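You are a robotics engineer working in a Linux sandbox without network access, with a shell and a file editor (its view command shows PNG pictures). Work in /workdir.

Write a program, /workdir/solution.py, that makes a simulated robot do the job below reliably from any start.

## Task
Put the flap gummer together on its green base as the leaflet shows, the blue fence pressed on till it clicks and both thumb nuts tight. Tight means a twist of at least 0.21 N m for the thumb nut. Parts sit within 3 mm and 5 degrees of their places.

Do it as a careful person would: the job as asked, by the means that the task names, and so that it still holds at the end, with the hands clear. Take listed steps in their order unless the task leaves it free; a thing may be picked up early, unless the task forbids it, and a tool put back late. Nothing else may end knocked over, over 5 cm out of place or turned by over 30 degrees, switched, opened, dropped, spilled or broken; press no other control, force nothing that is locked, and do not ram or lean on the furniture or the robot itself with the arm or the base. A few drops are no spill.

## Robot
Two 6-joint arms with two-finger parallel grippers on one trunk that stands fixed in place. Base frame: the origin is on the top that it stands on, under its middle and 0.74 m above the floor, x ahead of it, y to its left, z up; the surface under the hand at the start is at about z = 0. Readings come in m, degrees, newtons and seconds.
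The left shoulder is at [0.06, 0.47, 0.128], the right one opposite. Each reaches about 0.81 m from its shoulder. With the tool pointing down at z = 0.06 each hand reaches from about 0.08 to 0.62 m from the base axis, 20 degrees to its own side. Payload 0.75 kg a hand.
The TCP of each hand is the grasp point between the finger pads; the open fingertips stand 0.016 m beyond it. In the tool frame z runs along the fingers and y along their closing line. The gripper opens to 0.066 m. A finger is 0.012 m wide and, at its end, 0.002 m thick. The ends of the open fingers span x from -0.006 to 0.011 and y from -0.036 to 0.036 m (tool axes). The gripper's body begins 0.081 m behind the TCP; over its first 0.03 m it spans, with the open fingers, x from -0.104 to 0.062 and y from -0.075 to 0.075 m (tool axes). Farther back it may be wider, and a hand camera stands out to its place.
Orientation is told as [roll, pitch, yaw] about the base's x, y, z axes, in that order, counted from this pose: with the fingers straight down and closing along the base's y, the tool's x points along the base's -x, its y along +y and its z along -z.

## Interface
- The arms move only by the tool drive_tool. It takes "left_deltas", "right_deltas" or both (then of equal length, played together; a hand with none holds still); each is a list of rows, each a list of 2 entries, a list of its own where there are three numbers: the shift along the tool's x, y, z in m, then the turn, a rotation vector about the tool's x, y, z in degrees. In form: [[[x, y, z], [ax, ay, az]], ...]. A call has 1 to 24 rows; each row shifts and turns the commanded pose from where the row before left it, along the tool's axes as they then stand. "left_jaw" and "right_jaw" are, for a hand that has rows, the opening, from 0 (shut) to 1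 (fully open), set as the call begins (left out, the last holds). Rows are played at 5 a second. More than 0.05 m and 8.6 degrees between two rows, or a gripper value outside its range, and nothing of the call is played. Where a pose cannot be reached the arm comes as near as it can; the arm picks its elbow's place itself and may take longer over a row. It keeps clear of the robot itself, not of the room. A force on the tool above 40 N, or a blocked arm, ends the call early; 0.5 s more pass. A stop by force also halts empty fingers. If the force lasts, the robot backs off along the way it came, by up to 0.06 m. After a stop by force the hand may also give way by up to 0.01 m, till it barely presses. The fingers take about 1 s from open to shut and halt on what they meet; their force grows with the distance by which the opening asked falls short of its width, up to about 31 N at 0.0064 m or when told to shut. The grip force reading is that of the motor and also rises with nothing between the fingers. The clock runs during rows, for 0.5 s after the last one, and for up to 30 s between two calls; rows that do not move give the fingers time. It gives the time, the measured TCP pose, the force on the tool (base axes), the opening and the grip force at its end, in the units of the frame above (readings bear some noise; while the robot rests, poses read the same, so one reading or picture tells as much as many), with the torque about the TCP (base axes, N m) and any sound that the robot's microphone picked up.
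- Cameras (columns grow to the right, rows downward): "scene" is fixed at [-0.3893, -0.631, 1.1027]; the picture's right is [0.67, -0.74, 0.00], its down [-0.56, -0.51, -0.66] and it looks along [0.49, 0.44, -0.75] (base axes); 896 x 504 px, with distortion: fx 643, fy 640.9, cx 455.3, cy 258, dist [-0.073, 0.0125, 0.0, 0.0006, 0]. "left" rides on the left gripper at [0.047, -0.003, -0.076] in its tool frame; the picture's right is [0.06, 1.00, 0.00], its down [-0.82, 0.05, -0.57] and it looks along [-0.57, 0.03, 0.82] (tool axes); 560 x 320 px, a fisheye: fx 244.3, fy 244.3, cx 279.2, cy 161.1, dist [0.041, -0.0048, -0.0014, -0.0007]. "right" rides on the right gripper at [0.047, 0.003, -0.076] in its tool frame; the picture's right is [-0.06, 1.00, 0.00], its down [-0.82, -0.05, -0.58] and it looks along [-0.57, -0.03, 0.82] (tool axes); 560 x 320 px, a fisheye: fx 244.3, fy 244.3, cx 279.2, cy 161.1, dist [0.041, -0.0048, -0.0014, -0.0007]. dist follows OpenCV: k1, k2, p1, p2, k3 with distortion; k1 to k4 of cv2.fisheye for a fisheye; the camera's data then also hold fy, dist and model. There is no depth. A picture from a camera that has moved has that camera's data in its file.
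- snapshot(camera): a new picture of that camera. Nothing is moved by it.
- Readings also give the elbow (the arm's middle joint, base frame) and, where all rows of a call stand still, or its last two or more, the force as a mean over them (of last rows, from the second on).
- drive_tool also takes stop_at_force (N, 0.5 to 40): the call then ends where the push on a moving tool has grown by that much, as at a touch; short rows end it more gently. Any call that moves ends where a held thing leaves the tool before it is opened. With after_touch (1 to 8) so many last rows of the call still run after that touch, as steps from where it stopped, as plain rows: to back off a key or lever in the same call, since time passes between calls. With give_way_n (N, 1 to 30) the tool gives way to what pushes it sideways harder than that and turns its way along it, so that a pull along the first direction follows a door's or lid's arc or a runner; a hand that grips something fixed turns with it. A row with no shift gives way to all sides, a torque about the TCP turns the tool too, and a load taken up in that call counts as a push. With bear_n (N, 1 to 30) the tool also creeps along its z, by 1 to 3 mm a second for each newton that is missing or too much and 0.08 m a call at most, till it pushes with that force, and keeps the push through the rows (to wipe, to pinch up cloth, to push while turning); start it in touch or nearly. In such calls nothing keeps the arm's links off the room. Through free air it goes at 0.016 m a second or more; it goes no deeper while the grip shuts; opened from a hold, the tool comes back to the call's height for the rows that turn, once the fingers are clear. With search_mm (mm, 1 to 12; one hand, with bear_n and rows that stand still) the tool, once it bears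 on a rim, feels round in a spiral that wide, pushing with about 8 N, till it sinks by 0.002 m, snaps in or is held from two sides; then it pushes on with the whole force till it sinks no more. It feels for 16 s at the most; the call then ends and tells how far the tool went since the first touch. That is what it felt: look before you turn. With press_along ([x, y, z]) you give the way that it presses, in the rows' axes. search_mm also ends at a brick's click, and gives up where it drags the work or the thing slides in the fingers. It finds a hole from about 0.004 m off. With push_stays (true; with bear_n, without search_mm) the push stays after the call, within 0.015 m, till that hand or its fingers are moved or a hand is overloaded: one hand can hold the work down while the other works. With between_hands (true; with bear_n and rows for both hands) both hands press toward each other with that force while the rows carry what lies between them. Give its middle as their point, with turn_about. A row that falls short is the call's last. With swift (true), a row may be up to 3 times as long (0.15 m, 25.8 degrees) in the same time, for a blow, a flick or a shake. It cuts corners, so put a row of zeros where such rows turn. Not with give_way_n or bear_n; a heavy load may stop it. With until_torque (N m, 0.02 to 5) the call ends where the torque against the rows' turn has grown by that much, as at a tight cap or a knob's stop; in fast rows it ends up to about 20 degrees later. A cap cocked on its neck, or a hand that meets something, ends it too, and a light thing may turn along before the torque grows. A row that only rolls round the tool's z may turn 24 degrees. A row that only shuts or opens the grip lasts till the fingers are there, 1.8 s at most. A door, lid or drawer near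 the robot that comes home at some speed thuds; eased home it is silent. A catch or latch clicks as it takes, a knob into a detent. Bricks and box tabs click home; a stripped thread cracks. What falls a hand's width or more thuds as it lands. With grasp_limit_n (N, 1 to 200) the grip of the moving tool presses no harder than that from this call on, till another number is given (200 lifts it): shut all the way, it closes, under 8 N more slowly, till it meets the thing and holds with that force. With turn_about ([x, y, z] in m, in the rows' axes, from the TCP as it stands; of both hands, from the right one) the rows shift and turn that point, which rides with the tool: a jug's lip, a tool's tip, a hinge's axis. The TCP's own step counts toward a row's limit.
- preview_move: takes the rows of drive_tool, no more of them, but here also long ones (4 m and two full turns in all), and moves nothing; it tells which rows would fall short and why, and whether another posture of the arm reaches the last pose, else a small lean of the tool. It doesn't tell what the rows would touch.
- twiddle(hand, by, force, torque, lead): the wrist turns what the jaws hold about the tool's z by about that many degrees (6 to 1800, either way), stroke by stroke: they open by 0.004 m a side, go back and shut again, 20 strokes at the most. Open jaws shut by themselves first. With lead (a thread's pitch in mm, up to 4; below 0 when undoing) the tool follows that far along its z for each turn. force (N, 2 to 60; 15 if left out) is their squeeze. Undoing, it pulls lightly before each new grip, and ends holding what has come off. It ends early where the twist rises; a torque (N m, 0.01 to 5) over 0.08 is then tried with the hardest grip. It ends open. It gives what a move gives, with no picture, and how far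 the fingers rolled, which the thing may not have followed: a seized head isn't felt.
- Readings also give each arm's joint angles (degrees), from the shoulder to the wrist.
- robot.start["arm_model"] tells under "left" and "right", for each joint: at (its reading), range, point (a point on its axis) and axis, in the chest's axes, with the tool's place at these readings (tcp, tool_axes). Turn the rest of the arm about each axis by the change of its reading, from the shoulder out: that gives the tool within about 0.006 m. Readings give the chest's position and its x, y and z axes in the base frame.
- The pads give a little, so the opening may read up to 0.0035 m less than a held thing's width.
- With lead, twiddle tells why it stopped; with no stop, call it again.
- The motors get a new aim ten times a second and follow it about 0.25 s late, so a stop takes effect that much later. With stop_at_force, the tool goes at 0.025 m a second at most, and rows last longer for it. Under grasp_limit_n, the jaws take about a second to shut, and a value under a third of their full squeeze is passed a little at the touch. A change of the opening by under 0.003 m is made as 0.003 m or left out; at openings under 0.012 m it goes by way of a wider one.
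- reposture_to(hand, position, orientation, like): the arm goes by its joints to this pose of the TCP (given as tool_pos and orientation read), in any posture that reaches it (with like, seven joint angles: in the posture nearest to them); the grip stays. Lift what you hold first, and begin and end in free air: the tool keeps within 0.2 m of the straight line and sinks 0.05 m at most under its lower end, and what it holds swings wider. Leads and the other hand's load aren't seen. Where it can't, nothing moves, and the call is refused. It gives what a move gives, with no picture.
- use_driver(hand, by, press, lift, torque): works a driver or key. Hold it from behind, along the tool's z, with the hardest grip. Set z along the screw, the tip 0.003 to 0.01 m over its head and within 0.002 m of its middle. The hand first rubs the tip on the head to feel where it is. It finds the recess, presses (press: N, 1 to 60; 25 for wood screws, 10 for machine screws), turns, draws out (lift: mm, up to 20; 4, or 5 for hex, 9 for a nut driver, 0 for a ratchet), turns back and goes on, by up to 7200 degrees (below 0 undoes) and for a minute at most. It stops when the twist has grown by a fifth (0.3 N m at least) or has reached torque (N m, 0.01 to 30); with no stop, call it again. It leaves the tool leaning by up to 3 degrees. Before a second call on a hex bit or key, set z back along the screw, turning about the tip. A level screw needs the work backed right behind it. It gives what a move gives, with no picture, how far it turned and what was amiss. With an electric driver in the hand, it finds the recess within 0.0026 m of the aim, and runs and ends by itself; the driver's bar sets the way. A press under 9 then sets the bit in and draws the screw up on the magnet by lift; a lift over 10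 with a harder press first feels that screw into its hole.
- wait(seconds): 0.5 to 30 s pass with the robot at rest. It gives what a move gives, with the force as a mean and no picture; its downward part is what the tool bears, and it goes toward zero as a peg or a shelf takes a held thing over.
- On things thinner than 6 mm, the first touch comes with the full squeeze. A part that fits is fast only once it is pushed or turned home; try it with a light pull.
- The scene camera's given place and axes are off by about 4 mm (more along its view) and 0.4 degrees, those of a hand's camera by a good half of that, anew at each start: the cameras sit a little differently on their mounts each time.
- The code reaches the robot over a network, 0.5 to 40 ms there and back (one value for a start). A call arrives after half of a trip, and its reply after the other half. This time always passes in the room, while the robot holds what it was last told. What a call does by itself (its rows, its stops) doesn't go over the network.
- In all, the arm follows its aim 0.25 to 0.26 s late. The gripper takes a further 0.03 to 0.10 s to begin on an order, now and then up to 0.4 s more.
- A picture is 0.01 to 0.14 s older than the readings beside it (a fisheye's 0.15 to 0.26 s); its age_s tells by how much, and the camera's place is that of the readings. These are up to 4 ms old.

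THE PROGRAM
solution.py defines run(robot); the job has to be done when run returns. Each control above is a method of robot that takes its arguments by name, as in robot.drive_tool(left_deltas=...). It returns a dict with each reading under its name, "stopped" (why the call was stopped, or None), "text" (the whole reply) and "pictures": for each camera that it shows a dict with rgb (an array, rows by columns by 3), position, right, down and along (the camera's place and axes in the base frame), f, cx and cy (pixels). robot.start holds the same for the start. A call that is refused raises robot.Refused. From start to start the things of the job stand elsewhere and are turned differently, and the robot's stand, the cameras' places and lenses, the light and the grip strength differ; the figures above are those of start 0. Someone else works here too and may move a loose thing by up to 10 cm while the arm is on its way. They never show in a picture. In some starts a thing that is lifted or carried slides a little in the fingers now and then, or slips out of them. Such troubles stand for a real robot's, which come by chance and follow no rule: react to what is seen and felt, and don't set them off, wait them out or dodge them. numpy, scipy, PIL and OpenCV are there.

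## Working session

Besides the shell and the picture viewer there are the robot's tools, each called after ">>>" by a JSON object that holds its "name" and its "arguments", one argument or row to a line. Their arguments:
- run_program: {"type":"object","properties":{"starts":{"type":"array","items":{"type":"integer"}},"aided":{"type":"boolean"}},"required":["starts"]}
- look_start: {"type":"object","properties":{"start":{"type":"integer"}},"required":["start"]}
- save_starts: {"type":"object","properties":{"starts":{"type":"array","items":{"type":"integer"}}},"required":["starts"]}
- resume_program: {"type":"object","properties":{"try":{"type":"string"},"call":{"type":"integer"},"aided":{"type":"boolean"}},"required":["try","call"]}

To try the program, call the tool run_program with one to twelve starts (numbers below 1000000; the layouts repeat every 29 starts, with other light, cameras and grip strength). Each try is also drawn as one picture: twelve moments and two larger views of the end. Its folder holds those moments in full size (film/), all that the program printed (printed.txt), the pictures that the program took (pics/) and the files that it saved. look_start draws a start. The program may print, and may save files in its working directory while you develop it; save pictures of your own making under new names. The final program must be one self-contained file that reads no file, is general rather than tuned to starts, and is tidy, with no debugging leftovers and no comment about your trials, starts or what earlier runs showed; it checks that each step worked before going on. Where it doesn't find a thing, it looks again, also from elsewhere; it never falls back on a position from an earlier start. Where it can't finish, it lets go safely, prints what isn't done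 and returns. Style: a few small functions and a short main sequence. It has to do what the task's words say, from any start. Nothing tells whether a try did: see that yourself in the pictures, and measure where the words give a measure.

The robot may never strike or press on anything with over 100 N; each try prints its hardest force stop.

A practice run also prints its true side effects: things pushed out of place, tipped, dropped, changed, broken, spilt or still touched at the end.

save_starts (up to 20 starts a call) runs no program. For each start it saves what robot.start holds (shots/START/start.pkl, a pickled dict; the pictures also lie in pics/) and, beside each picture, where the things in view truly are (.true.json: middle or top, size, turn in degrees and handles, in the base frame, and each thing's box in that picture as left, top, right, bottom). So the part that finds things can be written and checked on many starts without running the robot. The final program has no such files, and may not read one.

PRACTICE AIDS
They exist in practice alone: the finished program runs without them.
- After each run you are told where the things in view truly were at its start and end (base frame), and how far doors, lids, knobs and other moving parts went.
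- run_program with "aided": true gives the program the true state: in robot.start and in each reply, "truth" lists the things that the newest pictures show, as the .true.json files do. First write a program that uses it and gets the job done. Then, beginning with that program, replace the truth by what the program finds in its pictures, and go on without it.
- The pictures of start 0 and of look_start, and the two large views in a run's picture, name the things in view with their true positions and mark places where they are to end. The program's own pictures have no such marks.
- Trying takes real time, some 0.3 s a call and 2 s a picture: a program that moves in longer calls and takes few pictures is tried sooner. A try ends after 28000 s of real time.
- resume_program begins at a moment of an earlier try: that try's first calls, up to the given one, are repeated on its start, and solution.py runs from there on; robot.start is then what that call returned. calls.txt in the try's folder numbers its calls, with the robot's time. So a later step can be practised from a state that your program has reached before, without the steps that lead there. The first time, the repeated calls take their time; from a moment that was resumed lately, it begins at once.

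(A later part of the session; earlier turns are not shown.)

```bash
cd /workdir && cat src/f_bench.py src/g_plan.py
```

```text
# ---------------------------------------------------------------- the bench

class Part(Thing):
    """A part of the kit. Unless it was found at the start it is a stray one, which may have fallen over."""

    def __init__(self, kind, T):
        super().__init__(kind.shape, T)
        self.kind, self.seat, self.stray = kind, None, True

    @property
    def middle(self):
        return self.pose[:3, 3]


class Bench:
    """The arms, and all that is known of what lies around them."""

    def __init__(self, robot):
        self.robot, self.random = robot, np.random.default_rng(0)
        self.arms = [Arm(robot, side) for side in ('left', 'right')]
        self.room, self.base, self.parts, self.headroom, self.busy = Room(self.arms), None, [], 0.16, None
        self.lost = {}
        picture = robot.start['pictures']['scene']
        self.scene = View(picture, camera_pose(picture))
        self.room.chart(self.scene)

    def loose(self, kind=None):
        return [part for part in self.parts if not part.seat and kind in (None, part.kind.upright)]

    def filled(self, seat):
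        return any(part.seat is seat for part in self.parts)

    def forget(self, part):
        self.parts.remove(part)
        self.lost[part.kind.upright] = part.middle * [1, 1, 0]

    def built(self, base=None, but=None):
        """The base and what sits on it, as shapes and poses; not the pan once it lies in the roller's shade."""
        base, seats = self.base if base is None else base, [seat for seat in LEAFLET if self.filled(seat) and seat is not but]
        shaded = any(seat.kind is GUMMER for seat in seats)
        return [(BASE.shape, base), *((seat.kind.shape, base @ seat.pose) for seat in seats[shaded:])]

    def boards(self):
        """The tops of the boards that are in place."""
        return [self.base @ raised(seat.pose, seat.kind.face[2]) for seat in LEAFLET if seat.kind in (FEED, DELIVERY) and self.filled(seat)]

    def lying(self, but=None):
        held = [arm.part for arm in self.arms]
        return [part for part in self.loose() if part is not but and part not in held]

    def bodies(self, near, but=None):
        """Shapes and poses that may hide what lies at a point."""
        bodies = self.built() + [(part.shape, part.pose) for part in self.lying(but)]
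        return [(shape, T) for shape, T in bodies if norm(T[:2, 3] - near[:2]) < 0.13 + norm(shape.high[:2])]

    def obstacles(self, but=None, floor=-4 * MM):
        built = [] if self.base is None else [Thing(*body) for body in self.built()]
        return [level_at(floor), *self.room.things, *built, *self.lying(but)]

    def route(self, arm, goal, width):
        """Postures that lead to a goal by a short way that keeps well clear of everything."""
        things, load = self.obstacles(floor=self.headroom), apply(arm.held, arm.part.shape.dots) if arm.part else np.zeros((0, 3))
        ways = arm.forward(arm.q + self.random.uniform(-0.6, 1.6, (150, 1)).clip(0, 1) * (goal - arm.q))
        ways[:, :2, 3] += (arm.shoulder[:2] - ways[:, :2, 3]) * self.random.uniform(-0.1, 0.3, (150, 1))
        ways[:, 2, 3] += self.random.uniform(0.02, 0.18, 150)
        nodes = arm.inverse(ways)
        nodes = nodes[arm.allows(nodes)]
        nodes = np.vstack([arm.q, goal, nodes[arm.clearance(nodes, width, things, load) > 0.025][:30]])
        length = norm((nodes[:, None] - nodes) * LEVERS, axis=-1) + 1e-3
        cost, gaps = length + 0.05, {}
        while True:
            before, path = dijkstra(cost, indices=1, return_predecessors=True)[1], [0]
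            while path[-1] != 1:
                path.append(before[path[-1]])
            legs = list(zip(path, path[1:]))
            if all(leg in gaps for leg in legs):
                break
            for i, j in set(legs) - set(gaps):
                gap = arm.clearance(np.linspace(nodes[i], nodes[j], int(length[i, j] / 0.015) + 3), width, things, load)
                gaps[i, j] = gaps[j, i] = gap
                cost[i, j] = cost[j, i] = cost[i, j] + length[i, j] * 20 * np.mean((np.maximum(0.03 - gap, 0) / 0.02) ** 3)
        gap = np.concatenate([gaps[leg] for leg in legs])
        if gap.min() < min(0, gap[0] - 5 * MM):
            raise Trouble(f'no clear way for the {arm.side} arm')
        return nodes[path[1:]]

    def travel(self, arm, goal, jaw=None):
        """Take an arm to a posture, with the other one out of the way."""
        self.park(self.arms[arm is self.arms[0]])
        self.swing(arm, goal, jaw)

    def swing(self, arm, goal, jaw=None):
        arm.reset()
        arm.steer(self.route(arm, goal, max(arm.width, jaw or 0)), jaw=jaw, hold=1)
        arm.haven = goal

    def park(self, arm):
        if abs(arm.tool[1, 3]) < 0.37 or arm.tool[2, 3] < 0.2:
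            goal = arm.inverse(flat(0.33, 0.87 * arm.shoulder[1], 0.25) @ DOWN)
            self.swing(arm, np.r_[goal[:5], np.clip(arm.q[5], -1, 1)])

    def outlooks(self, arm):
        """Postures high over the table with the hand pointing down."""
        swivels = np.sign(arm.shoulder[1]) * np.arange(-73, 18, 15) * DEG
        tools = [flat(*arm.shoulder[:2], 0.23, swivel) @ flat(reach, yaw=roll * DEG) @ DOWN
                 for swivel in swivels for reach in (0.26, 0.34, 0.42) for roll in range(-160, 161, 40)]
        q = arm.inverse(np.array(tools))
        q = q[arm.allows(q)]
        return q[arm.clearance(q, 0.066, self.obstacles()) > 0.03]

    def look_over(self, points, wanted, arms=None):
        """Look from a new posture that shows much of some points. Gives the arm, its view and how well each shows."""
        choices = []
        for arm in arms or self.arms:
            q = self.outlooks(arm)
            local = (points - arm.forward(q)[:, None, :3, 3]) @ arm.forward(q)[:, :3, :3]
            pixels = arm.window.project(local).astype(np.float32)
            shown = cv2.remap(arm.openness, pixels, None, cv2.INTER_NEAREST)
            shown *= np.minimum(0.37 / norm(local - arm.mount[:3, 3], axis=-1), 1) ** 5
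            gain = shown @ wanted / (1 + 0.5 * norm((q - arm.q) * LEVERS, axis=1))
            for earlier in arm.postures:
                gain *= 1 - 0.8 * np.exp(-(norm((q - earlier) * LEVERS, axis=1) / 0.15) ** 2)
            best = gain.argmax()
            choices.append((gain[best] * (1.0 if arm is self.busy else 0.7), arm, q[best], shown[best]))
        _, arm, q, shown = max(choices, key=lambda choice: choice[0])
        self.busy, arm.postures = arm, [*arm.postures[-15:], q]
        self.travel(arm, q, jaw=0.066)
        return arm, arm.look(), shown

    def patch(self, middle, reach):
        """Points on the table within reach of a point and of an arm."""
        cells = self.room.cells[::7, ::7].reshape(-1, 3)
        reached = np.any([norm(cells[:, :2] - arm.shoulder[:2], axis=1) < 0.66 for arm in self.arms], axis=0)
        cells = cells[reached & (norm(cells[:, :2] - middle[:2], axis=1) < reach) & (cells[:, 0] > -0.05)]
        return cells[clearance(cells[:, None], 0, self.room.things) > 0]


# ---------------------------------------------------------------- finding things

def fit_base(bench, view, T, doubt, around=()):
    """Fit the base near the pose T, with those parts on it that have no play."""
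    bodies, around = [(BASE.shape, T)], list(around)
    for part in bench.parts:
        if part.seat:
            (around if part.kind in (PAN, GUMMER, RUBBER, NUT) else bodies).append((part.shape, T @ part.seat.pose))
    fit = fit_pose(view, bodies, doubt, around, coarse=False)
    for _ in range(2):
        if fit.share < 0.72:
            again = fit_pose(view, [(shape, fit.pose @ inv(T) @ at) for shape, at in bodies], doubt, around)
            fit = max(fit, again, key=lambda fit: fit.share)
    return fit


def find_base(bench):
    """Find the base, and from several views of it learn how far each arm's joints are from their readings."""
    guesses = spot(bench.scene, BASE, np.array([0.3, 0, 0]), 0.4)
    aim = guesses[0][1] if guesses else None
    for arm in bench.arms:
        for _ in range(12):
            points = bench.patch(np.array([0.3, 0.0]), 0.3) if aim is None else apply(aim, BASE.shape.dots[::10])
            _, view, _ = bench.look_over(points, np.ones(len(points)), [arm])
            for _, T in spot(view, BASE, points.mean(0) * [1, 1, 0], 0.3, 1):
                fit = fit_base(bench, view, T, spread(9, 2.5))
                fit = fit_pose(view, [(BASE.shape, fit.pose)], spread(4, 1), coarse=False)
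                if fit.share > 0.6 and fit.count > 150:
                    arm.note(view, fit)
                    aim = bench.base = calibrate(bench.arms, fit.pose)
            if len(arm.sightings) >= 4:
                break
        else:
            raise Trouble(f'the {arm.side} hand does not see the green base')


def level(kind, T):
    """The pose T without the tilt that a part at rest cannot have."""
    return flat(*T[:3, 3], heading(T)) @ pose(turn=(0, -np.arcsin(T[2, 0]) * kind.rolls, 0))


def recognise(bench, view, kind, T, but=None):
    """Fit a part that was spotted at T, no lower than the table; the fit's quality is 0 unless it is convincing."""
    around = bench.bodies(T[:3, 3], but)
    if kind.rolls:
        fit = fit_either_way(view, kind, T, around, 4, 14, 7)
        fit = fit_part(view, kind, level(kind, fit.pose), around, 2, 6, 4)
    else:
        fit = fit_either_way(view, kind, T, around, 4 + 4 * (kind is REST), 3, 0.7)
    eye, middle = view.pose[:3, 3], fit.pose[:3, 3]
    fit.pose = pose((eye - middle) * max(kind.rise - middle[2], 0) / (eye[2] - middle[2])) @ fit.pose
    convincing = fit.share > 0.62 and fit.colour > 0.25 and fit.ends > 0.15
    if convincing and kind.upright is FEED:
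        pins = max(marked(view, FEED, flat(*fit.pose[:3, 3], heading(fit.pose) + turn), around) for turn in (0, np.pi))
        convincing = pins > 0.2 if kind is FEED else pins < -0.25 and norm(eye - middle) < 0.39
    fit.quality = fit.share * fit.colour ** 0.5 * min(fit.count / 60, 1) ** 0.5 * convincing
    return fit


def claimed(bench, kind, T):
    """Whether a known part of the same colour lies at this place."""
    known = [Thing(part.shape, bench.base @ part.seat.pose) if part.seat else part
             for part in bench.parts if part.kind.colour == kind.colour]
    return clearance(T[None, None, :3, 3] + UP * (kind.face[2] / 2 - kind.rise), 0, known)[0] < 6 * MM


def missing(bench, kind):
    return kind.count - sum(part.kind.upright is kind for part in bench.parts)


def candidates(bench, views, kind, middle, reach):
    """Parts of a kind that seem to lie within reach of a point, each with how clearly it shows."""
    rollers, tried = [(part.shape, part.pose) for part in bench.lying() if part.kind.rolls], []
    spots = [(score, view, T) for view in views for score, T in spot(view, kind, middle, reach, covers=rollers)]
    for score, view, T in sorted(spots, key=lambda found: -found[0]):
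        fresh = sum(norm(T[:2, 3] - at) < 0.02 for at in tried) < 3 and not claimed(bench, kind, T)
        if fresh and len(tried) < 6 + 4 * missing(bench, kind.upright):
            tried.append(T[:2, 3])
            fit = recognise(bench, view, kind, T)
            if fit.quality * score > 0.2:
                yield fit.quality, score, Part(kind, level(kind, fit.pose))


def admit(bench, ranked):
    """Add the best of some parts to the known ones, as far as any are missing."""
    for _, part in sorted(ranked, key=lambda found: -found[0]):
        if missing(bench, part.kind.upright) and not claimed(bench, part.kind, part.pose):
            bench.parts.append(part)


def survey(bench):
    """Look over all the table around the base, chart it and find the parts."""
    views, middle = [], bench.base[:3, 3]
    points = bench.patch(middle, 0.58)
    unseen = np.ones(len(points))
    while unseen.mean() > 0.05 and len(views) < 24:
        _, view, shown = bench.look_over(points, unseen)
        unseen *= 1 - 0.9 * shown
        views.append(view)
        bench.room.chart(view)
        unseen *= clearance(points[:, None], 0, bench.room.things) > 0
    for kind in KINDS:
        admit(bench, [(quality * score, part) for quality, score, part in candidates(bench, views, kind, middle, 0.6)])
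    for part in bench.parts:
        part.stray = False
    bench.room.erase([Thing(BASE.shape, bench.base), *bench.parts])
    bench.headroom = 0.035


def search(bench, kind, near):
    """Look for a missing part in ever wider circles round a point: any way up, on the table, the base or its boards."""
    count = missing(bench, kind)
    shelves = [(apply(bench.base, UP * BASE.face[2]), 0.11), *((top[:3, 3], 0.07) for top in bench.boards())]
    for reach in (0.13, 0.3, 0.6):
        points = bench.patch(near, reach)
        unseen = np.ones(len(points))
        for _ in range(3 + int(40 * reach ** 2)):
            _, view, shown = bench.look_over(points, unseen)
            unseen *= 1 - 0.7 * shown
            admit(bench, [(quality * score ** 0.3, part) for area in [(near, reach + 0.05), *shelves] for lying in kind.attitudes
                          for quality, score, part in candidates(bench, [view], lying, *area)])
            if missing(bench, kind) < count:
                return


# ---------------------------------------------------------------- planning

LIFT = 0.06


def ease(arm, tools, rise, opening, things):
    """How easily the arm holds each of some poses and goes straight up from it: 0 at best, -inf if it cannot."""
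    heights = np.linspace(0, rise, int(rise / 0.035) + 2)
    q = arm.inverse(np.stack([raised(tools, height) for height in heights], -3))
    room = arm.room(q).min(-2) / DEG
    able = (room.min(-1) > 0) & (np.ptp(q[..., 5], axis=-1) < 1)
    q, opening = q[able], np.broadcast_to(opening, able.shape)[able].repeat(len(heights))
    gap = arm.clearance(q.reshape(-1, 6), opening, things, most=5 * MM).reshape(len(q), len(heights)).min(1)
    strain = (np.maximum([2.5, 0, 25, 0, 4, 18] - room[able], 0) / [1.2, 1, 12, 1, 3, 15]).sum(1)
    failed = sum(norm((q - posture) * LEVERS, axis=-1).min(1) < 0.05 for posture in arm.setbacks)
    score = np.full(able.shape, -np.inf)
    score[able] = np.where(gap > 0, -(3.5 - gap / MM * 0.7) ** 2 - strain ** 2 - 10 * failed, -np.inf)
    return score


def opening(width):
    return np.minimum(width + 18 * MM, 66 * MM)


def picking(arm, kind, poses, things, grips=slice(None), turns=slice(None)):
    """Ease of picking a part up from each pose, with each turn of its symmetry and each grip."""
    poses = poses + np.maximum(kind.rise - poses[:, 2:3, 3:], 0) * (flat(z=1) - np.eye(4))
    tools = poses[:, None, None] @ kind.turns[turns, None] @ kind.grips[grips]
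    return ease(arm, tools, LIFT, opening(kind.widths[grips]), things) + kind.turn_merit[turns, None]


def putting(arm, kind, poses, rise, things, grips=slice(None)):
    """Ease of putting a part down at each pose with each grip."""
    return ease(arm, poses[:, None] @ kind.grips[grips], rise, kind.widths[grips] + 8 * MM, things)


class Move:
    """Which arm carries a part, by which turn and grip, and to where: a seat, or else a pose on the table.

    With rake, the tool's pose behind the part, the part is not gripped but pushed there.
    """

    def __init__(self, score, arm=None, part=None, turn=0, grip=0, goal=None, seat=None, rake=None):
        self.score, self.arm, self.part, self.turn, self.grip = score, arm, part, turn, grip
        self.goal, self.seat, self.rake = goal, seat, rake


def best_of(moves):
    return max([Move(-np.inf), *moves], key=lambda move: move.score)


def scatter(bench, kind, points):
    """Poses of a part that stands at each point, turned at random, and its dots."""
    poses = np.array([flat(*at, bench.random.uniform(-np.pi, np.pi)) for at in points + UP * kind.rise])
    return poses, kind.shape.dots @ poses[:, :3, :3].swapaxes(1, 2) + poses[:, None, :3, 3]


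def free_spots(bench, kind, things, aside):
    """Poses at which a part can lie, and how good each is: on bare table or, for a moment, on a board of the gummer."""
    cells = bench.patch(bench.base[:3, 3], 0.5)
    cells = cells[bench.room.room_at(cells) > 0.02]
    odds = 0.15 + np.exp(-(cells[:, 1] / 0.12) ** 2)
    at = bench.random.choice(cells, 1500, p=odds / odds.sum()) + bench.random.uniform(-0.018, 0.018, (1500, 3)) * [1, 1, 0]
    poses, dots = scatter(bench, kind, at)
    gap = np.minimum(bench.room.room_at(dots).min(1), clearance(dots, 0, things[1:]) - 5 * MM)
    spots, scores = [poses[gap > 0.01]], [-((0.03 - gap[gap > 0.01].clip(max=0.03)) / 0.012) ** 2]
    for top in [] if aside else bench.boards():
        poses, dots = scatter(bench, kind, apply(top, bench.random.uniform(-1, 1, (150, 3)) * [0.03, 0.004, 0]))
        fits = (abs(apply(inv(top), dots)[..., 1]).max(1) < 0.022) & (clearance(dots + 5 * MM * UP, 0, things) > 4 * MM)
        spots, scores = [*spots, poses[fits]], [*scores, np.full(fits.sum(), -3)]
    return np.concatenate(spots), np.concatenate(scores)


def to_come(bench, kind):
    """What will stand on the base by the time the last part of a kind is needed."""
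    last = max(index for index, seat in enumerate(LEAFLET) if seat.kind is kind.upright)
    return [Thing(BASE.shape, bench.base), *(Thing(seat.kind.shape, bench.base @ seat.pose) for seat in LEAFLET[:last])]


def relay(bench, part, things, spots, onward, choices=12):
    """The best move of a part to one of some poses on the table, given how good each of them is."""
    kind, best, moves = part.kind, np.argsort(-onward)[:250], []
    for arm in bench.arms:
        picks = picking(arm, kind, part.pose[None], things)[0] + kind.merit
        grips = np.argsort(-picks.max(0))[:choices]
        totals = putting(arm, kind, spots[best], LIFT, things, grips) + picks.max(0)[grips] + onward[best, None]
        at, grip = np.unravel_index(totals.argmax(), totals.shape)
        moves.append(Move(totals.max(), arm, part, picks[:, grips[grip]].argmax(), grips[grip], spots[best[at]]))
    return best_of(moves)


def set_right(bench, part, things):
    """The best move that lets a tipped part fall right side up or nearer to that, or else takes it to another place."""
    spots, scores = free_spots(bench, part.kind.upright, things, True)
    righted = spots @ bench.random.choice(part.kind.rightings, len(spots))
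    return best_of([relay(bench, part, things, righted, scores - 2, 36), relay(bench, part, things, spots, scores - 22)])


def plan(bench, part, seat, things, direct=True):
    """The best next move of a part toward its seat: straight there, or by way of a free spot on the table."""
    kind, moves, last = part.kind, [], {}
    if kind is not seat.kind:
        return set_right(bench, part, things)
    seats = bench.base @ seat.pose @ (kind.turns if kind is NUT else kind.turns[:1])
    for arm in bench.arms:
        first = picking(arm, kind, part.pose[None], things, kind.seating)[0] + kind.merit[kind.seating]
        last[arm] = putting(arm, kind, seats, seat.hover, things, kind.seating) - 15 * (arm.side == seat.shun)
        totals = first[:, None] + last[arm]
        turn, at, grip = np.unravel_index(totals.argmax(), totals.shape)
        moves += direct * [Move(totals.max(), arm, part, turn, kind.seating[grip], seats[at], seat)]
        last[arm] = last[arm].max(0) + kind.merit[kind.seating]
    if best_of(moves).score > max(scores.max() for scores in last.values()) - 5:
        return best_of(moves)
    spots, onward = free_spots(bench, kind, things, not direct)
    fixed = [thing for thing in things if not isinstance(thing, Part)] + ([] if direct else to_come(bench, kind))
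    ahead = [np.full(len(spots), -60)]
    for arm, scores in last.items():
        grips = np.argsort(-scores)[:8 if kind is not NUT else 1]
        again = picking(arm, kind, spots, fixed, kind.seating[grips], slice(kind.symmetry))
        ahead.append((again.max(1) + scores[grips]).max(1))
    onward = onward + np.max(ahead, axis=0) - 3 - 2 * norm(spots[:, :2, 3] - bench.base[:2, 3], axis=1)
    return best_of([*moves, relay(bench, part, things, spots, onward)])


def handiness(bench, kind, T, things):
    """How easily a part at T can be picked up, by the best grip of either hand."""
    return max((picking(arm, kind, T[None], things) + kind.merit).max() for arm in bench.arms)


def raking(bench, part):
    """The moves that rake a part over the table with the fingertips, the ways that it neither tips nor rolls."""
    kind, things, width = part.kind, bench.obstacles(part), 0.7 * part.kind.face[1]
    size = np.ptp(kind.shape.boxes[0], axis=0)
    gaps, leans, yaws = np.array([(gap, lean, yaw) for gap in (11, 19, 30) for lean in LEANS for yaw in (0, 180)]).T
    for side in [side for side in range(4) if size[side % 2] > 1.4 * size[2]]:
        frame = flat(*part.middle[:2], part.middle[2] - kind.rise, heading(part.pose) + side * np.pi / 2)
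        tools = frame @ np.array([grip_pose(x, 2, 0, 0, lean, yaw) for x, lean, yaw in zip(-size[side % 2] / 2 / MM - gaps, leans, yaws)])
        for way in (0.06, 0.1):
            shift = pose(frame[:3, 0] * way)
            swept = apply(part.pose, kind.shape.dots) + np.linspace(0.2, 1, 5)[:, None, None] * shift[:3, 3]
            if clearance(swept, 0, things[1:]).min() > 0 and bench.room.room_at(swept).min() > 0:
                onward = handiness(bench, kind, shift @ part.pose, things) - 12 - 30 * way - gaps / 10 - (leans / 30) ** 2
                for arm in bench.arms:
                    scores = onward + ease(arm, tools, LIFT, width, [*things, part]) + ease(arm, shift @ tools, LIFT, width, things)
                    yield Move(scores.max(), arm, part, goal=shift @ part.pose, rake=tools[scores.argmax()])


def hemmed_in(bench, part):
    """Whether a part would be much harder to take once the parts before it are built up."""
    things = bench.obstacles(part)
    return handiness(bench, part.kind, part.pose, things + to_come(bench, part.kind)) < handiness(bench, part.kind, part.pose, things) - 6


def lying_on(bench, thing):
    """The loose parts that lie on a thing, or reach well over it."""
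    length, width, _ = (thing.shape.high - thing.shape.low) / MM
    middle = (thing.shape.high + thing.shape.low) / 2 * [1, 1, 0]
    above = Thing(Shape(slab(length, width, -100, 200, 'white')), thing.pose @ pose(middle))
    return [part for part in bench.lying(thing) if part.kind is not REST and part.middle[2] > thing.pose[2, 3] + 5 * MM
            and clearance(apply(part.pose, part.shape.dots * [1, 0.3, 1])[None], 0, [above])[0] < -2 * MM]


def set_aside(bench, part):
    """The best move that takes a part out of the way, or else what lies on it."""
    part = [*lying_on(bench, part), part][0]
    return plan(bench, part, next(seat for seat in LEAFLET if seat.kind is part.kind.upright), bench.obstacles(part), direct=False)


def next_move(bench, seat):
    """What to carry next so as to fill a seat: a part for it, or one that is in the way."""
    on_base = lying_on(bench, Thing(BASE.shape, bench.base))
    parts = [part for part in on_base if part.kind.upright is seat.kind] or bench.loose(seat.kind)
    if not parts:
        raise Trouble(f'no {seat.kind.name} is to be seen')
    best = best_of(plan(bench, part, seat, bench.obstacles(part)) for part in parts)
    part = best.part or parts[0]
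    near = [other for other in bench.loose() if other.kind is not REST and norm(other.middle - bench.base[:3, 3]) < 0.28]
    hemmed = [other for other in near if seat is LEAFLET[0] and hemmed_in(bench, other)]
    for other in on_base + hemmed + lying_on(bench, part):
        move = set_aside(bench, other)
        if move.part and (other is not part or part.kind is PAN):
            return move
    if best.score < -20:
        for other in sorted(bench.lying(part), key=lambda other: norm(other.middle - part.middle))[:3]:
            things = [thing for thing in bench.obstacles(part) if thing is not other]
            if other.kind is not REST and plan(bench, part, seat, things).score > best.score + 10:
                move = set_aside(bench, other)
                if move.part:
                    return move
    return best if best.score > -25 else best_of([best, *raking(bench, part)])
```

```bash
cd /workdir && for s in 110 113; do echo == $s; ls -la runs/050_start$s | head -20; tail -n 25 runs/050_start$s/printed.txt; tail -n 6 runs/050_start$s/calls.txt; done; cat spy.py; free -m
```

```text
== 110
total 1700
drwxr-xr-x   4 agent agent    4096 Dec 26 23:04 .
drwxr-xr-x 141 agent agent    4096 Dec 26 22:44 ..
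-rw-r--r--   1 agent agent   13819 Jan  1  1970 calls.txt
drwxr-xr-x   2 agent agent    4096 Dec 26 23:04 film
-rw-r--r--   1 agent agent 1559588 Jan  1  1970 film.png
drwxr-xr-x   2 agent agent   12288 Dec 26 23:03 pics
-rw-r--r--   1 agent agent   28649 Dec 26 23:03 printed.txt
-rw-r--r--   1 agent agent  104195 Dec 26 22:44 solution.py
 583   check base 0.80 part 0.71 0.95 82 [-0.7 -0.1 -0.5 | 0.0 -0.1 -0.5]
 583 MOVE tie bar left score -0.2 seat grip [-1.9 0.0 18.7 | 9.4 0.0 179.8] from [454.9 164.1 0.0 | 0.0 0.0 88.4] to [284.8 0.7 101.0 | 0.0 0.0 90.0]
 588    follow 1.00 0.95 176 [-1.4 2.2 -3.9 | -0.0 -0.1 -0.5]
 590    follow 1.00 0.80 220 [0.2 1.0 -0.1 | -0.0 -0.2 0.1]
 592    follow 1.00 0.66 249 [0.1 0.2 0.6 | 0.0 -0.2 -0.1]
 592       trim [0.   0.   0.   0.04 0.29 0.13] [-0.8  0.7 -0.1 -0.2]
 595    grasp miss [-0.7 -0.4 -1.1 | -0.7 -0.7 -0.1]
 596    width 23.5 [-0.7 -0.0 -0.2 | -0.0 -0.8 0.0]
 598    held 0.79 176 [-1.6 0.1 0.3 | -0.0 -0.6 -0.1]
 601    held 0.91 204 [-1.6 -0.1 0.4 | 0.0 -0.7 -0.2]
 601    base 0.86 203 [0.8 -0.1 0.4 | -0.1 -0.3 -0.1]
 601   over entry [-2.4 5.7 25.7 | 0.3 -0.1 -0.5]
 603    held 0.94 209 [-1.5 -0.1 0.4 | -0.0 -0.6 -0.2]
 603    base 0.88 196 [-0.7 -1.0 -1.3 | -0.2 -0.2 -0.2]
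 603   over entry [1.5 -1.2 4.9 | 0.1 -0.5 0.2]
 603       trim [ 0.    0.    0.   -0.47 -0.22  0.19] [-1.5  1.2  0.1 -0.2]
 604       trim [ 0.    0.    0.   -0.08  0.3  -0.05] [ 0.9  0.8 -0.1  0. ]
 605       trim [ 0.    0.    0.   -0.02 -0.09 -0.04] [-0.4 -0.1  0.   0.1]
 606   dipped [0.3 0.5 -3.8 | 0.8 -0.9 -0.1] F [0.0, 1.4, -1.0] 
 607    lowered 12 [0.3 1.0 11.4 | 0.3 0.0 0.1] F [5.5, -8.5, -0.2] 
 608    lowered 0 [0.1 0.9 2.1 | -0.0 0.1 0.0] F [1.1, -1.4, 1.9] 
 609    lowered -2 [-0.1 0.9 -0.2 | -0.1 0.2 -0.1] F [1.2, -3.9, 9.4] 
 611    opened [-0.2 0.1 -0.1 | 0.0 0.0 -0.0] 0.1
 614    base 0.85 240 [0.1 -0.8 1.0 | -0.2 -0.2 -0.2]
 614   check base 0.85 part 1.00 0.96 175 [0.2 0.4 -0.8 | -0.3 -0.1 -0.1]
609 821.8 s drive_tool
610 822.5 s drive_tool
611 823.7 s drive_tool
612 825.0 s drive_tool
613 826.4 s drive_tool
614 826.4 s snapshot
== 113
total 1652
drwxr-xr-x   4 agent agent    4096 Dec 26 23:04 .
drwxr-xr-x 141 agent agent    4096 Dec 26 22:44 ..
-rw-r--r--   1 agent agent   13252 Jan  1  1970 calls.txt
drwxr-xr-x   2 agent agent    4096 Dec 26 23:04 film
-rw-r--r--   1 agent agent 1504702 Jan  1  1970 film.png
drwxr-xr-x   2 agent agent   12288 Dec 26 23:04 pics
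-rw-r--r--   1 agent agent   30357 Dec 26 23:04 printed.txt
-rw-r--r--   1 agent agent  104195 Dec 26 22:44 solution.py
 552   dipped [-0.0 0.5 -5.0 | 1.2 -1.2 -0.0] F [-1.4, 5.5, -1.8] 
 553    lowered 11 [0.2 0.5 10.4 | -0.1 -0.0 -0.1] F [4.0, -9.0, 0.3] 
 554    lowered -1 [0.3 0.6 5.0 | 0.1 0.3 -0.0] F [0.3, -1.7, 10.7] 
 555 !! drive_tool F [-0.1, -0.5, 0.3] {'stopped': 'stopped in row 4 (left hand): it sank and bears again, or is held from two sides; the commanded pose is now the measured one', 'the left tool went since the first touch': [0.0005, -0.0004, -0.0059], 'stopped in row 4 (left hand)': 'it sank and bears again, or is held from two sides; the commanded pose is now the measured one'}
 556       bear 6 {'search_mm': 3} F [-0.3, -0.1, 0.3]  
 556   caught 0 [-0.2 0.0 -0.8 | 0.1 0.4 -0.1] F [-0.3, -0.1, 0.3] 
 557    lowered -3 [-0.3 0.0 -0.8 | 0.1 0.4 -0.1] F [-2.0, 4.3, -0.9] 
 558    lowered -6 [-0.7 -0.0 -0.8 | -0.3 0.6 0.1] F [0.4, -1.4, 11.0] 
 560    opened [-0.8 0.0 -0.0 | -0.1 -0.3 -0.0] 0.1
 563    base 0.91 246 [1.5 -0.6 -0.8 | -0.1 -0.3 -0.1]
 563   check base 0.91 part 1.00 0.96 178 [-0.0 0.4 -0.6 | 0.1 0.5 -0.2]
 563 MOVE thumb nut right score -6.0 relay grip [3.2 0.0 20.0 | 0.0 13.0 0.0] from [381.2 -200.6 0.0 | 0.0 0.0 -0.2] to [396.2 31.7 0.0 | -0.0 -0.0 -91.7]
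 568    follow 0.98 0.94 89 [1.3 -5.3 1.2 | -0.1 -0.3 -1.0]
 570    follow 0.94 0.85 110 [-0.4 -0.6 0.3 | -0.1 -0.5 -3.0]
 572    follow 0.89 0.79 119 [0.6 -0.4 -0.4 | 0.1 -0.4 -1.8]
 572       trim [ 0.    0.    0.   -0.21 -0.33  1.62] [ 1.3 -0.  -0.3 -1.6]
 573       trim [ 0.    0.    0.    0.26 -0.14  0.09] [-0.   1.   0.  -0.2]
 575    grasp miss [1.3 -0.1 -0.6 | -0.9 0.1 -0.0]
 576    width 30.0 [1.4 0.0 -0.7 | 0.0 0.1 0.0]
 578    held 0.86 110 [2.2 0.0 -0.6 | 0.0 -2.2 0.0]
 581    held 0.79 99 [2.1 0.0 -0.5 | 0.0 -2.5 0.0]
 583    lowered -1 [1.2 -0.2 -1.9 | -0.3 -0.4 -0.0] F [-0.3, -3.2, 3.4] 
 584    lowered -4 [0.0 -0.1 -2.0 | 0.0 0.1 -0.0] F [5.2, 7.2, -2.0] 
 585    lowered -6 [-1.4 0.1 -2.3 | 0.2 0.5 -0.1] F [1.2, 0.8, 9.6] 
 587    opened [0.3 -0.4 0.2 | 0.1 -0.0 0.1] 0.0
584 827.3 s drive_tool
585 828.0 s drive_tool
586 828.8 s drive_tool
587 829.9 s drive_tool
588 831.5 s drive_tool
589 832.8 s drive_tool

# ---- development only: logs every call
import pickle as _pickle, time as _time, traceback as _tb, io as _io, zlib as _zlib, base64 as _b64
np.set_printoptions(suppress=True, linewidth=200)
SPY = None
STATE = None
CHECK = {}
def say(*items):
    out = []
    for it in items:
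        if isinstance(it, np.ndarray) and it.shape == (4, 4):
            v = vector(it); out.append('[%.1f %.1f %.1f | %.1f %.1f %.1f]' % (*(v[:3] / MM), *(v[3:] / DEG)))
        else: out.append(str(it))
    print('%4d' % (len(SPY.log) + SPY.first if SPY else 0), *out)
def brief(r, side):
    extra = {k: v for k, v in r.items() if v is not None and not k.startswith(('chest', 'left', 'right')) and k not in ('text', 't', 'truth', 'pictures')}
    return 'F %s %s' % (r[side + '_contact_force'], extra or '')
STEPS = [*((fill, seat) for seat in LEAFLET), *((tighten, seat) for seat in LEAFLET if seat.kind is NUT)]
def checkpoint(bench, seat, work):
    if SPY is None: return
    r = bench.room
    CHECK[STEPS.index((work, seat))] = dict(call=len(SPY.log) + SPY.first, base=bench.base, lost={k.name: v for k, v in bench.lost.items()},
        parts=[(p.kind.name, p.pose, LEAFLET.index(p.seat) if p.seat else None) for p in bench.parts],
        arms=[{k: getattr(a, k).copy() if hasattr(getattr(a, k), 'copy') else getattr(a, k) for k in ('offsets', 'sightings', 'command', 'adrift', 'learned', 'mount', 'read', 'width')} for a in bench.arms],
        bare=np.packbits(r.bare), known=np.packbits(r.known), corner=r.corner, sheets=[t.pose for t in r.leaflets])
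def restore(robot, st, start):
    robot.start = dict(start, **{k: v for k, v in robot.start.items() if k not in ('pictures', 'arm_model')})
    now = robot.start; robot.start = start
    b = Bench(robot); robot.start = now; r = b.room
    b.base, b.headroom = st['base'], 0.035
    KN = {k.name: k for k in KINDS}
    for name, T, seat in st['parts']:
        b.parts.append(Part(KN[name], T)); b.parts[-1].seat = None if seat is None else LEAFLET[seat]; b.parts[-1].stray = False
    for a, d in zip(b.arms, st['arms']):
        a.take(now); a.__dict__.update(d)
    n = r.bare.size
    r.bare = np.unpackbits(st['bare'])[:n].reshape(r.bare.shape) > 0; r.known = np.unpackbits(st['known'])[:n].reshape(r.bare.shape) > 0
    r.corner = st['corner']; r.erase([])
    walls = Shape(box(0, 1000, -3000, 1000, -1000, 2000, 'table'), box(-3000, 1000, 0, 1000, -1000, 2000, 'table'))
    r.leaflets = [Thing(STAND, T) for T in st['sheets']]
    r.things = [*r.robot, Thing(walls, flat(*r.corner)), *r.leaflets]
    return b
class Spy:
    def __init__(s, robot):
        s.robot, s.start, s.Refused, s.log, s.first = robot, robot.start, robot.Refused, [], 0
    def __getattr__(s, name):
        def call(**kw):
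            try:
                r = getattr(s.robot, name)(**kw)
            except s.Refused as e:
                s.log.append((name, kw, 'refused: %s' % e)); print('REFUSED', name, e); raise
            s.log.append((name, kw, r))
            if r.get('stopped') or any('sound' in k or 'heard' in k for k in r): say('!!', name, brief(r, kw.get('hand') or ('left' if 'left_deltas' in kw else 'right')))
            return r
        return call
FITS = []
_fit_pose = fit_pose
def fit_pose(view, bodies, doubt, around=(), coarse=True):
    fit = _fit_pose(view, bodies, doubt, around, coarse)
    if SPY is not None and view.fisheye:
        import sys
        names = {id(k.shape): k.name for k in (*KINDS, BASE)}; names.update({id(k.shape): 'tipped%d' % i for i, k in enumerate(TIPPED)})
        pack = lambda bs: [(names.get(id(s)), T) for s, T in bs]
        f = sys._getframe(1); who = [f.f_code.co_name, f.f_back.f_code.co_name]
        FITS.append(dict(n=getattr(view, 'n', 0), who=who, camera=view.pose, tool=view.hiding[0][1] if view.hiding else None, bodies=pack(bodies), around=pack(around), doubt=doubt, coarse=coarse, pose=fit.pose, share=fit.share, count=fit.count))
    return fit
_look = Arm.look
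def _look2(self):
    v = _look(self); v.n = len(SPY.log) if SPY else 0
    return v
Arm.look = _look2
_run = run
def run(robot):
    global SPY
    SPY = Spy(robot); start = robot.start
    try:
        if STATE:
            st, start, first, last = _pickle.loads(_zlib.decompress(_b64.b64decode(STATE))); SPY.first = st['call']
            resumed(restore(SPY, st, start), first, last)
        else:
            _run(SPY)
    except Exception:
        print(_tb.format_exc())
    finally:
        print(' ' * 1500 + 'cpu', round(_time.process_time()), 'calls', len(SPY.log))
        _pickle.dump((start, SPY.log), open('log.pkl', 'wb')); _pickle.dump(CHECK, open('check.pkl', 'wb')); _pickle.dump(FITS, open('fits.pkl', 'wb'))
def resumed(bench, first, last):
    for work, seat in STEPS[first:last]:
        insist(bench, work, seat)
    stand_back(bench)
               total        used        free      shared  buff/cache   available
Mem:            3984         386        3246          13         602        3598
Swap:              0           0           0
```

```bash
cd /workdir && grep -n "MOVE thumb nut" runs/050_start119/printed.txt | head -3; awk '/MOVE thumb nut/{f=1} f' runs/050_start119/printed.txt | cut -c1-220 | head -150
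```

```text
447: 626 MOVE thumb nut left score -4.8 relay grip [-1.3 0.0 20.4 | 0.0 -13.0 0.0] from [467.1 30.1 0.0 | 0.0 0.0 -0.1] to [461.5 117.5 0.0 | 0.0 0.0 -17.0]
460: 650 MOVE thumb nut left score -0.0 seat grip [1.0 0.0 19.5 | 0.0 0.0 0.0] from [461.2 116.4 -0.3 | 0.0 0.0 -17.0] to [328.9 120.9 111.0 | 0.0 0.0 90.2]
491: 686 MOVE thumb nut left score -0.0 seat grip [1.0 0.0 19.5 | 0.0 0.0 0.0] from [328.7 115.0 118.9 | 1.4 -0.2 0.4] to [329.0 120.8 111.0 | 0.0 0.0 90.2]
 626 MOVE thumb nut left score -4.8 relay grip [-1.3 0.0 20.4 | 0.0 -13.0 0.0] from [467.1 30.1 0.0 | 0.0 0.0 -0.1] to [461.5 117.5 0.0 | 0.0 0.0 -17.0]
 629    follow 0.68 0.91 60 [0.4 3.2 -2.8 | -0.1 -0.1 0.5]
 631    follow 0.76 0.92 84 [0.0 0.3 -0.0 | 0.1 0.0 1.2]
 633    follow 0.72 0.90 90 [-0.2 0.6 0.9 | 0.2 0.1 0.8]
 633       trim [ 0.    0.    0.   -0.05 -0.2  -1.16] [ 0.4 -0.6  0.2  1.2]
 634       trim [ 0.    0.    0.    0.16 -0.39  0.12] [ 1.3 -0.6  0.3 -0.1]
 635       trim [ 0.    0.    0.   -0.08 -0.2  -0.04] [ 0.3 -0.7  0.2  0.1]
 638    grasp miss [0.1 -0.4 -1.5 | -0.1 -0.1 -0.0]
 639    width 29.9 [0.2 0.0 -1.7 | 0.0 -0.1 0.0]
 641    held 0.99 90 [-0.6 0.1 -2.4 | 0.0 0.7 -0.0]
 644    held 0.99 90 [-0.5 0.0 -2.5 | 0.0 0.7 -0.0]
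 646    lowered -1 [0.1 -0.9 -1.8 | 0.1 0.1 0.1] F [0.2, 0.1, 5.7] 
 648    opened [-0.3 -0.5 -0.2 | 0.2 -0.0 -0.1] 0.1
 650 MOVE thumb nut left score -0.0 seat grip [1.0 0.0 19.5 | 0.0 0.0 0.0] from [461.2 116.4 -0.3 | 0.0 0.0 -17.0] to [328.9 120.9 111.0 | 0.0 0.0 90.2]
 653    follow 0.85 0.95 75 [1.1 -1.8 -1.1 | 0.0 -0.2 0.2]
 655    follow 0.70 0.84 78 [-0.7 1.0 -0.6 | 0.0 -0.2 0.1]
 657    follow 0.61 0.81 77 [1.3 0.3 -0.5 | 0.0 0.0 0.6]
 657       trim [ 0.    0.    0.    0.37 -0.44 -0.73] [ 2.  -0.1  0.   0.7]
 658       trim [ 0.    0.    0.    0.02  0.08 -0.12] [-0.1  0.2  0.   0.1]
 659    grasp miss [-0.5 -0.1 -0.9 | 0.6 -0.3 -0.1]
 660    width 29.9 [-0.6 0.0 -0.9 | 0.0 -0.3 0.0]
 662    held 0.80 79 [-0.4 0.1 -1.9 | -0.0 0.7 -0.0]
 665    held 0.60 60 [-0.3 0.1 -2.1 | -0.0 0.9 -0.0]
 665    base 0.76 335 [0.7 -0.5 0.3 | 0.1 -0.2 0.3]
 665   over entry [-0.0 -0.4 25.3 | -0.0 0.4 -0.4]
 667    held 0.57 56 [-0.7 0.1 -1.6 | -0.0 0.9 -0.0]
 667    base 0.74 299 [-0.6 -0.2 0.1 | -0.1 0.1 -0.2]
 667   over entry [0.5 -0.8 4.6 | -0.2 0.3 0.1]
 667       trim [ 0.    0.    0.   -0.25  0.03  0.1 ] [-0.5  0.8 -0.  -0.1]
 668       trim [ 0.    0.    0.    0.18  0.24 -0.24] [ 1.1 -0.   0.   0.2]
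 669       trim [ 0.    0.    0.   -0.15 -0.07  0.09] [-0.6  0.3 -0.  -0.1]
 670   dipped [-0.2 -0.1 -3.6 | 0.5 -0.3 0.1] F [-1.7, 2.7, 2.7] 
 671    lowered -1 [-0.4 -0.2 7.4 | -0.5 0.7 0.3] F [1.6, -2.9, 5.3] 
 672    lowered -4 [-2.2 -1.0 5.8 | -0.8 1.2 0.2] F [-0.6, -0.4, 11.0] 
 674       bear 6 {'search_mm': 3} F [1.6, -0.5, 8.4]  
 674   caught 0 [-3.8 0.0 -1.1 | -0.7 -0.2 0.5] F [1.6, -0.5, 8.4] 
 676    opened [-0.7 0.7 -0.3 | -0.1 -0.2 0.0] 0.2
 679    base 0.72 325 [-0.2 -0.8 0.7 | -0.0 -0.1 -0.0]
 679   check base 0.72 part 0.52 0.90 51 [-0.1 -6.2 2.1 | 1.9 -1.1 0.9]
 681    base 0.78 350 [-0.1 -1.1 0.7 | 0.0 -0.1 -0.0]
 681   check base 0.78 part 0.59 0.89 56 [-0.3 -6.1 1.7 | 1.8 -0.4 -0.1]
 683    base 0.78 354 [0.3 -1.2 1.0 | 0.0 -0.1 -0.0]
 683   check base 0.78 part 0.59 0.90 49 [-0.4 -5.9 0.9 | 1.4 -0.2 0.3]
the thumb nut does not sit right
 686 MOVE thumb nut left score -0.0 seat grip [1.0 0.0 19.5 | 0.0 0.0 0.0] from [328.7 115.0 118.9 | 1.4 -0.2 0.4] to [329.0 120.8 111.0 | 0.0 0.0 90.2]
 689    follow 0.56 0.85 52 [1.1 -0.9 -0.0 | -0.0 0.0 -0.2]
 691    follow 0.49 0.83 58 [0.1 0.4 0.5 | -0.0 0.0 0.1]
 693    follow 0.46 0.71 64 [-0.9 -0.2 1.3 | -0.0 -0.1 -0.1]
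 693       trim [ 0.    0.    0.   -0.39  0.27  0.3 ] [-1.6 -0.1  0.  -0.3]
 694       trim [ 0.    0.    0.    0.27 -0.26 -0.13] [ 1.3 -0.2 -0.   0.1]
 695       trim [ 0.    0.    0.    0.23 -0.16 -0.03] [ 1.  0. -0. -0.]
 697    grasp miss [-0.2 0.2 1.0 | 0.2 -0.8 0.1]
 698    width 21.1 [0.9 0.0 0.7 | 0.0 -0.7 0.0]
the fingers missed the thumb nut
 723 MOVE thumb nut left score -0.0 seat grip [1.0 0.0 19.5 | 0.0 0.0 0.0] from [454.9 155.7 0.5 | 0.0 0.0 18.7] to [329.0 120.8 111.0 | 0.0 0.0 90.2]
 726    attitudes [0.0]
 727    follow 0.00 0.06 0 [-0.3 -0.6 -0.1 | 0.0 -0.0 0.0]
 727    follow 0.00 0.06 0 [-1.1 -3.1 0.5 | 0.0 0.0 0.0]
the thumb nut is not where it was
 801 MOVE thumb nut left score -0.2 seat grip [1.0 0.0 19.5 | 0.0 0.0 0.0] from [380.0 71.4 62.6 | 0.0 0.0 -0.0] to [329.0 120.8 111.0 | 0.0 0.0 90.2]
 804    attitudes [0.0]
 805    follow 0.03 0.03 3 [4.1 -0.8 0.6 | 0.0 0.1 0.0]
 805    follow 0.00 0.02 0 [-17.5 -1.5 2.6 | -0.0 -0.0 -0.0]
the thumb nut is not where it was
 817 MOVE thumb nut left score -0.0 seat grip [1.0 0.0 19.5 | 0.0 0.0 0.0] from [455.6 154.8 0.5 | 0.0 0.0 0.1] to [329.0 120.8 111.0 | 0.0 0.0 90.2]
 820    attitudes [0.0]
 821    follow 0.00 0.06 0 [-0.0 -0.5 -0.1 | 0.0 -0.0 -0.0]
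 821    follow 0.00 0.06 0 [-2.4 -4.9 -0.3 | 0.0 -0.0 0.0]
the thumb nut is not where it was
 910 MOVE thumb nut right score -7.8 relay grip [-2.0 0.0 19.8 | -9.4 -0.0 179.8] from [479.4 -94.9 0.0 | 0.0 0.0 -0.1] to [249.9 31.4 62.0 | 0.0 0.0 34.5]
 916    follow 0.95 0.90 81 [0.6 2.8 -1.5 | 0.0 0.2 -0.4]
 918    follow 0.77 0.81 80 [-0.6 -0.6 -0.8 | 0.1 0.2 -0.0]
 920    follow 0.70 0.75 88 [0.0 0.1 0.6 | -0.0 0.0 0.2]
 920       trim [ 0.    0.    0.   -0.18 -0.27 -0.35] [1.1 0.3 0.1 0.4]
 923    grasp miss [-0.1 0.8 1.5 | -0.2 0.1 -0.4]
 924    width 30.1 [-0.1 -0.0 1.8 | 0.0 0.1 0.0]
 926    held 0.67 73 [-1.7 -0.0 3.2 | -0.0 -0.2 -0.0]
 929    held 0.64 70 [-1.8 -0.1 3.4 | 0.0 -0.3 -0.0]
 931    lowered -1 [-0.8 -0.3 -2.4 | -0.3 0.4 0.2] F [-0.9, -0.7, 0.4] 
 932    lowered -4 [-0.1 -0.3 -4.1 | -0.2 0.1 0.2] F [2.1, 6.8, -1.0] 
 933    lowered -6 [1.1 0.3 -4.5 | 0.1 -0.1 0.1] F [2.4, 5.5, 3.8] 
 934    lowered -8 [1.4 0.3 -4.6 | 0.1 -0.4 -0.1] F [0.1, -0.7, 8.2] 
 936    opened [-0.0 -0.0 0.0 | -0.0 0.0 0.0] 0.1
 938 MOVE thumb nut left score -8.3 seat grip [-1.0 0.0 19.5 | 0.0 0.0 180.0] from [251.0 32.8 59.0 | 0.0 0.0 34.4] to [329.0 120.8 111.0 | 0.0 0.0 90.2]
 943    follow 0.78 0.85 68 [2.3 -1.3 -0.0 | -0.1 0.1 -0.4]
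 945    follow 0.83 0.85 97 [0.5 1.7 0.8 | 0.2 -0.1 0.3]
 947    follow 0.83 0.79 109 [0.3 -0.0 0.2 | 0.4 -0.1 -0.6]
 947       trim [ 0.    0.    0.    0.16 -0.11  0.58] [ 0.6 -0.1 -0.  -0.6]
 948    grasp miss [-0.3 0.5 0.5 | -0.3 -0.7 0.6]
 949    width 30.1 [0.2 0.0 0.4 | 0.0 -0.7 0.0]
 951    held 0.61 64 [-1.1 0.1 2.1 | -0.0 -0.3 -0.0]
 954    held 0.66 67 [-0.6 0.1 1.6 | -0.0 -0.1 -0.0]
 954    base 0.73 555 [-1.2 0.3 -0.9 | -0.1 -0.0 -0.3]
 954   over entry [3.6 -1.7 24.8 | 0.2 -0.4 0.8]
 956    held 0.76 76 [-0.7 0.1 1.3 | -0.0 -0.0 -0.0]
 956    base 0.71 520 [0.9 -0.6 0.6 | -0.1 0.0 0.1]
 956   over entry [-0.0 0.2 6.9 | -0.1 -0.1 0.1]
 956       trim [ 0.    0.    0.    0.05 -0.01  0.08] [ 0.1 -0.2 -0.  -0.1]
 957   dipped [0.3 -1.4 0.8 | 0.3 -0.9 0.1] F [-3.5, 5.3, 7.8] 
 958 !! drive_tool F [0.7, -1.9, 3.4] {'stopped': 'stopped in row 4 (left hand): it sank and bears again, or is held from two sides; the commanded pose is now the measured one', 'the left tool went since the first touch'
 959       bear 6 {'search_mm': 3} F [0.0, 1.3, 2.2]  
 959   caught 0 [4.0 0.2 2.8 | 0.7 -1.7 0.5] F [0.0, 1.3, 2.2] 
 960    lowered -1 [3.9 0.1 2.6 | -0.4 -0.4 -0.0] F [2.0, 1.0, 4.3] 
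 961    lowered -4 [3.9 0.0 2.5 | -0.3 -0.3 -0.0] F [-4.0, 9.1, 9.7] 
 963       bear 6 {'search_mm': 4} F [-0.1, -0.1, 7.9]  
 963   caught 1 [3.9 0.5 2.6 | -1.4 1.5 1.1] F [-0.1, -0.1, 7.9] 
 965   caught 2 [4.1 0.2 2.9 | 0.4 -1.0 0.1] F [-2.0, 2.0, 7.7] 
 967    opened [0.2 -0.2 -0.2 | 0.1 -0.0 0.0] 0.0
 970    base 0.73 616 [-0.2 0.1 0.4 | 0.1 -0.1 -0.3]
 970   check base 0.73 part 0.66 0.92 64 [-0.1 6.4 4.6 | -2.7 -0.5 0.6]
 972    base 0.72 688 [-0.4 -0.2 0.2 | 0.1 -0.1 -0.2]
 972   check base 0.72 part 0.58 0.92 50 [0.1 5.9 2.6 | -2.4 0.3 -0.3]
 974    base 0.74 749 [-0.2 -0.3 0.4 | 0.1 -0.1 -0.3]
 974   check base 0.74 part 0.56 0.93 47 [0.3 5.7 1.7 | -2.5 0.0 0.0]
the thumb nut does not sit right
giving up on the thumb nut; not done: fill thumb nut, fill thumb nut, tighten thumb nut, tighten thumb nut
                                                                                                                                                                                                                            
```

```bash
cd /workdir && cat show.py; ls runs/050_start119/pics | awk -F_ '{print $1}' | uniq | tr '\n' ' ' | tail -c 900; python show.py c 050_start119 665 667 679 683 954 956 970 974
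```

```text
from dev import *
SH={k.name:k.shape for k in (*KINDS,BASE)}; SH.update({'tipped%d'%i:k.shape for i,k in enumerate(TIPPED)})
class Run:
    def __init__(s,run):
        d=f'/workdir/runs/{run}'; s.start,s.log=pickle.load(open(d+'/log.pkl','rb')); s.fits=pickle.load(open(d+'/fits.pkl','rb'))
    def at(s,n): return [f for f in s.fits if f['n']==n]
    def view(s,n):
        name,kw,r=s.log[n-1]; side=kw['camera']; f=s.at(n)[0]
        w=next(l[2][side+'_width'] for l in s.log[n-2::-1] if isinstance(l[2],dict) and side+'_width' in l[2])
        v=View(r['pictures'][side],f['camera'],[(finger_shape(w),f['tool'])]); v.tool=f['tool']; v.truth=r.get('truth'); v.width=w; return v
    def bodies(s,f,key='bodies',fitted=False):
        M=f['pose']@inv(f['bodies'][0][1]) if fitted else np.eye(4)
        return [(SH[n],M@T) for n,T in f[key]]
    def refit(s,f,v=None):
        return fit_pose(v or s.view(f['n']),s.bodies(f),f['doubt'],s.bodies(f,'around'),f['coarse'])
    def picture(s,n,k=2.5,refit=False):
        v=s.view(n); best={}
        for f in s.at(n):
            if refit:
                g=s.refit(f,v); print(n,f['who'],f['bodies'][0][0],'%.2f %d -> %.2f %d'%(f['share'],f['count'],g.share,g.count),(vector(inv(f['pose'])@g.pose)*[1e3,1e3,1e3,57.3,57.3,57.3]).round(1)); f=dict(f,pose=g.pose,share=g.share)
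            key=f['bodies'][0][0]
            if key not in best or f['share']>best[key]['share']+.1: best[key]=f
        im=cv2.resize((200*v.image[...,::-1].clip(0,1.35)**.7).astype(np.uint8),None,fx=k,fy=k,interpolation=cv2.INTER_CUBIC)
        for f,c in zip(best.values(),[(0,0,255),(255,255,0),(255,0,255)]*9):
            for p in (Edges(v,s.bodies(f,fitted=True),s.bodies(f,'around'),gap=2.5,most=3000).pixels+.5)*k-.5: cv2.circle(im,tuple((p*16).round().astype(int)),12,c,-1,cv2.LINE_AA,4)
        im=cv2.rotate(im,cv2.ROTATE_180); cv2.putText(im,str(n),(8,24),0,.8,(0,255,255),2); return im
if __name__=='__main__':
    a=sys.argv[1:]; refit='r' in a; crop='c' in a; a=[x for x in a if x not in 'rc']
    ims=[]
    for x in a:
        if '_' in x: R=Run(x); ck=pickle.load(open(f'/workdir/runs/{x}/check.pkl','rb')); first=0 if 0 in ck or not ck else min(c['call'] for c in ck.values()); continue
        im=R.picture(int(x)-first,3 if crop else 1.7,refit); ims.append(cv2.resize(im[250:850,480:1200],None,fx=.8,fy=.8) if crop else im)
    mont(ims,'/workdir/v/a.png',3 if crop else 2)
70 073 079 083 089 093 097 1002 1004 1006 1010 1013 1015 102 1030 1032 1034 106 109 113 119 122 124 130 134 136 138 147 152 154 156 164 168 171 192 198 200 202 207 211 213 231 236 239 241 246 249 251 254 256 262 268 284 288 289 291 293 298 302 304 314 317 320 322 327 330 332 346 351 354 356 361 364 378 380 382 388 392 394 406 411 413 415 421 424 436 439 441 446 449 451 469 474 476 478 482 485 487 504 509 511 513 519 522 525 531 536 541 543 549 554 556 558 563 566 579 581 583 589 592 594 609 614 615 617 619 624 627 629 643 649 651 653 658 662 664 677 680 682 684 692 695 704 706 708 714 717 719 731 733 735 742 744 746 757 760 764 767 770 773 777 780 781 788 791 794 797 800 803 806 809 812 816 819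 822 825 828 831 834 837 843 846 850 854 857 860 861 867 870 873 876 877 883 886 889 892 895 899 902 905 908 911 914 917 920 923 926 930 933 938 942 945 950 953 957 962 965 968 974 976 978 985 988 
```

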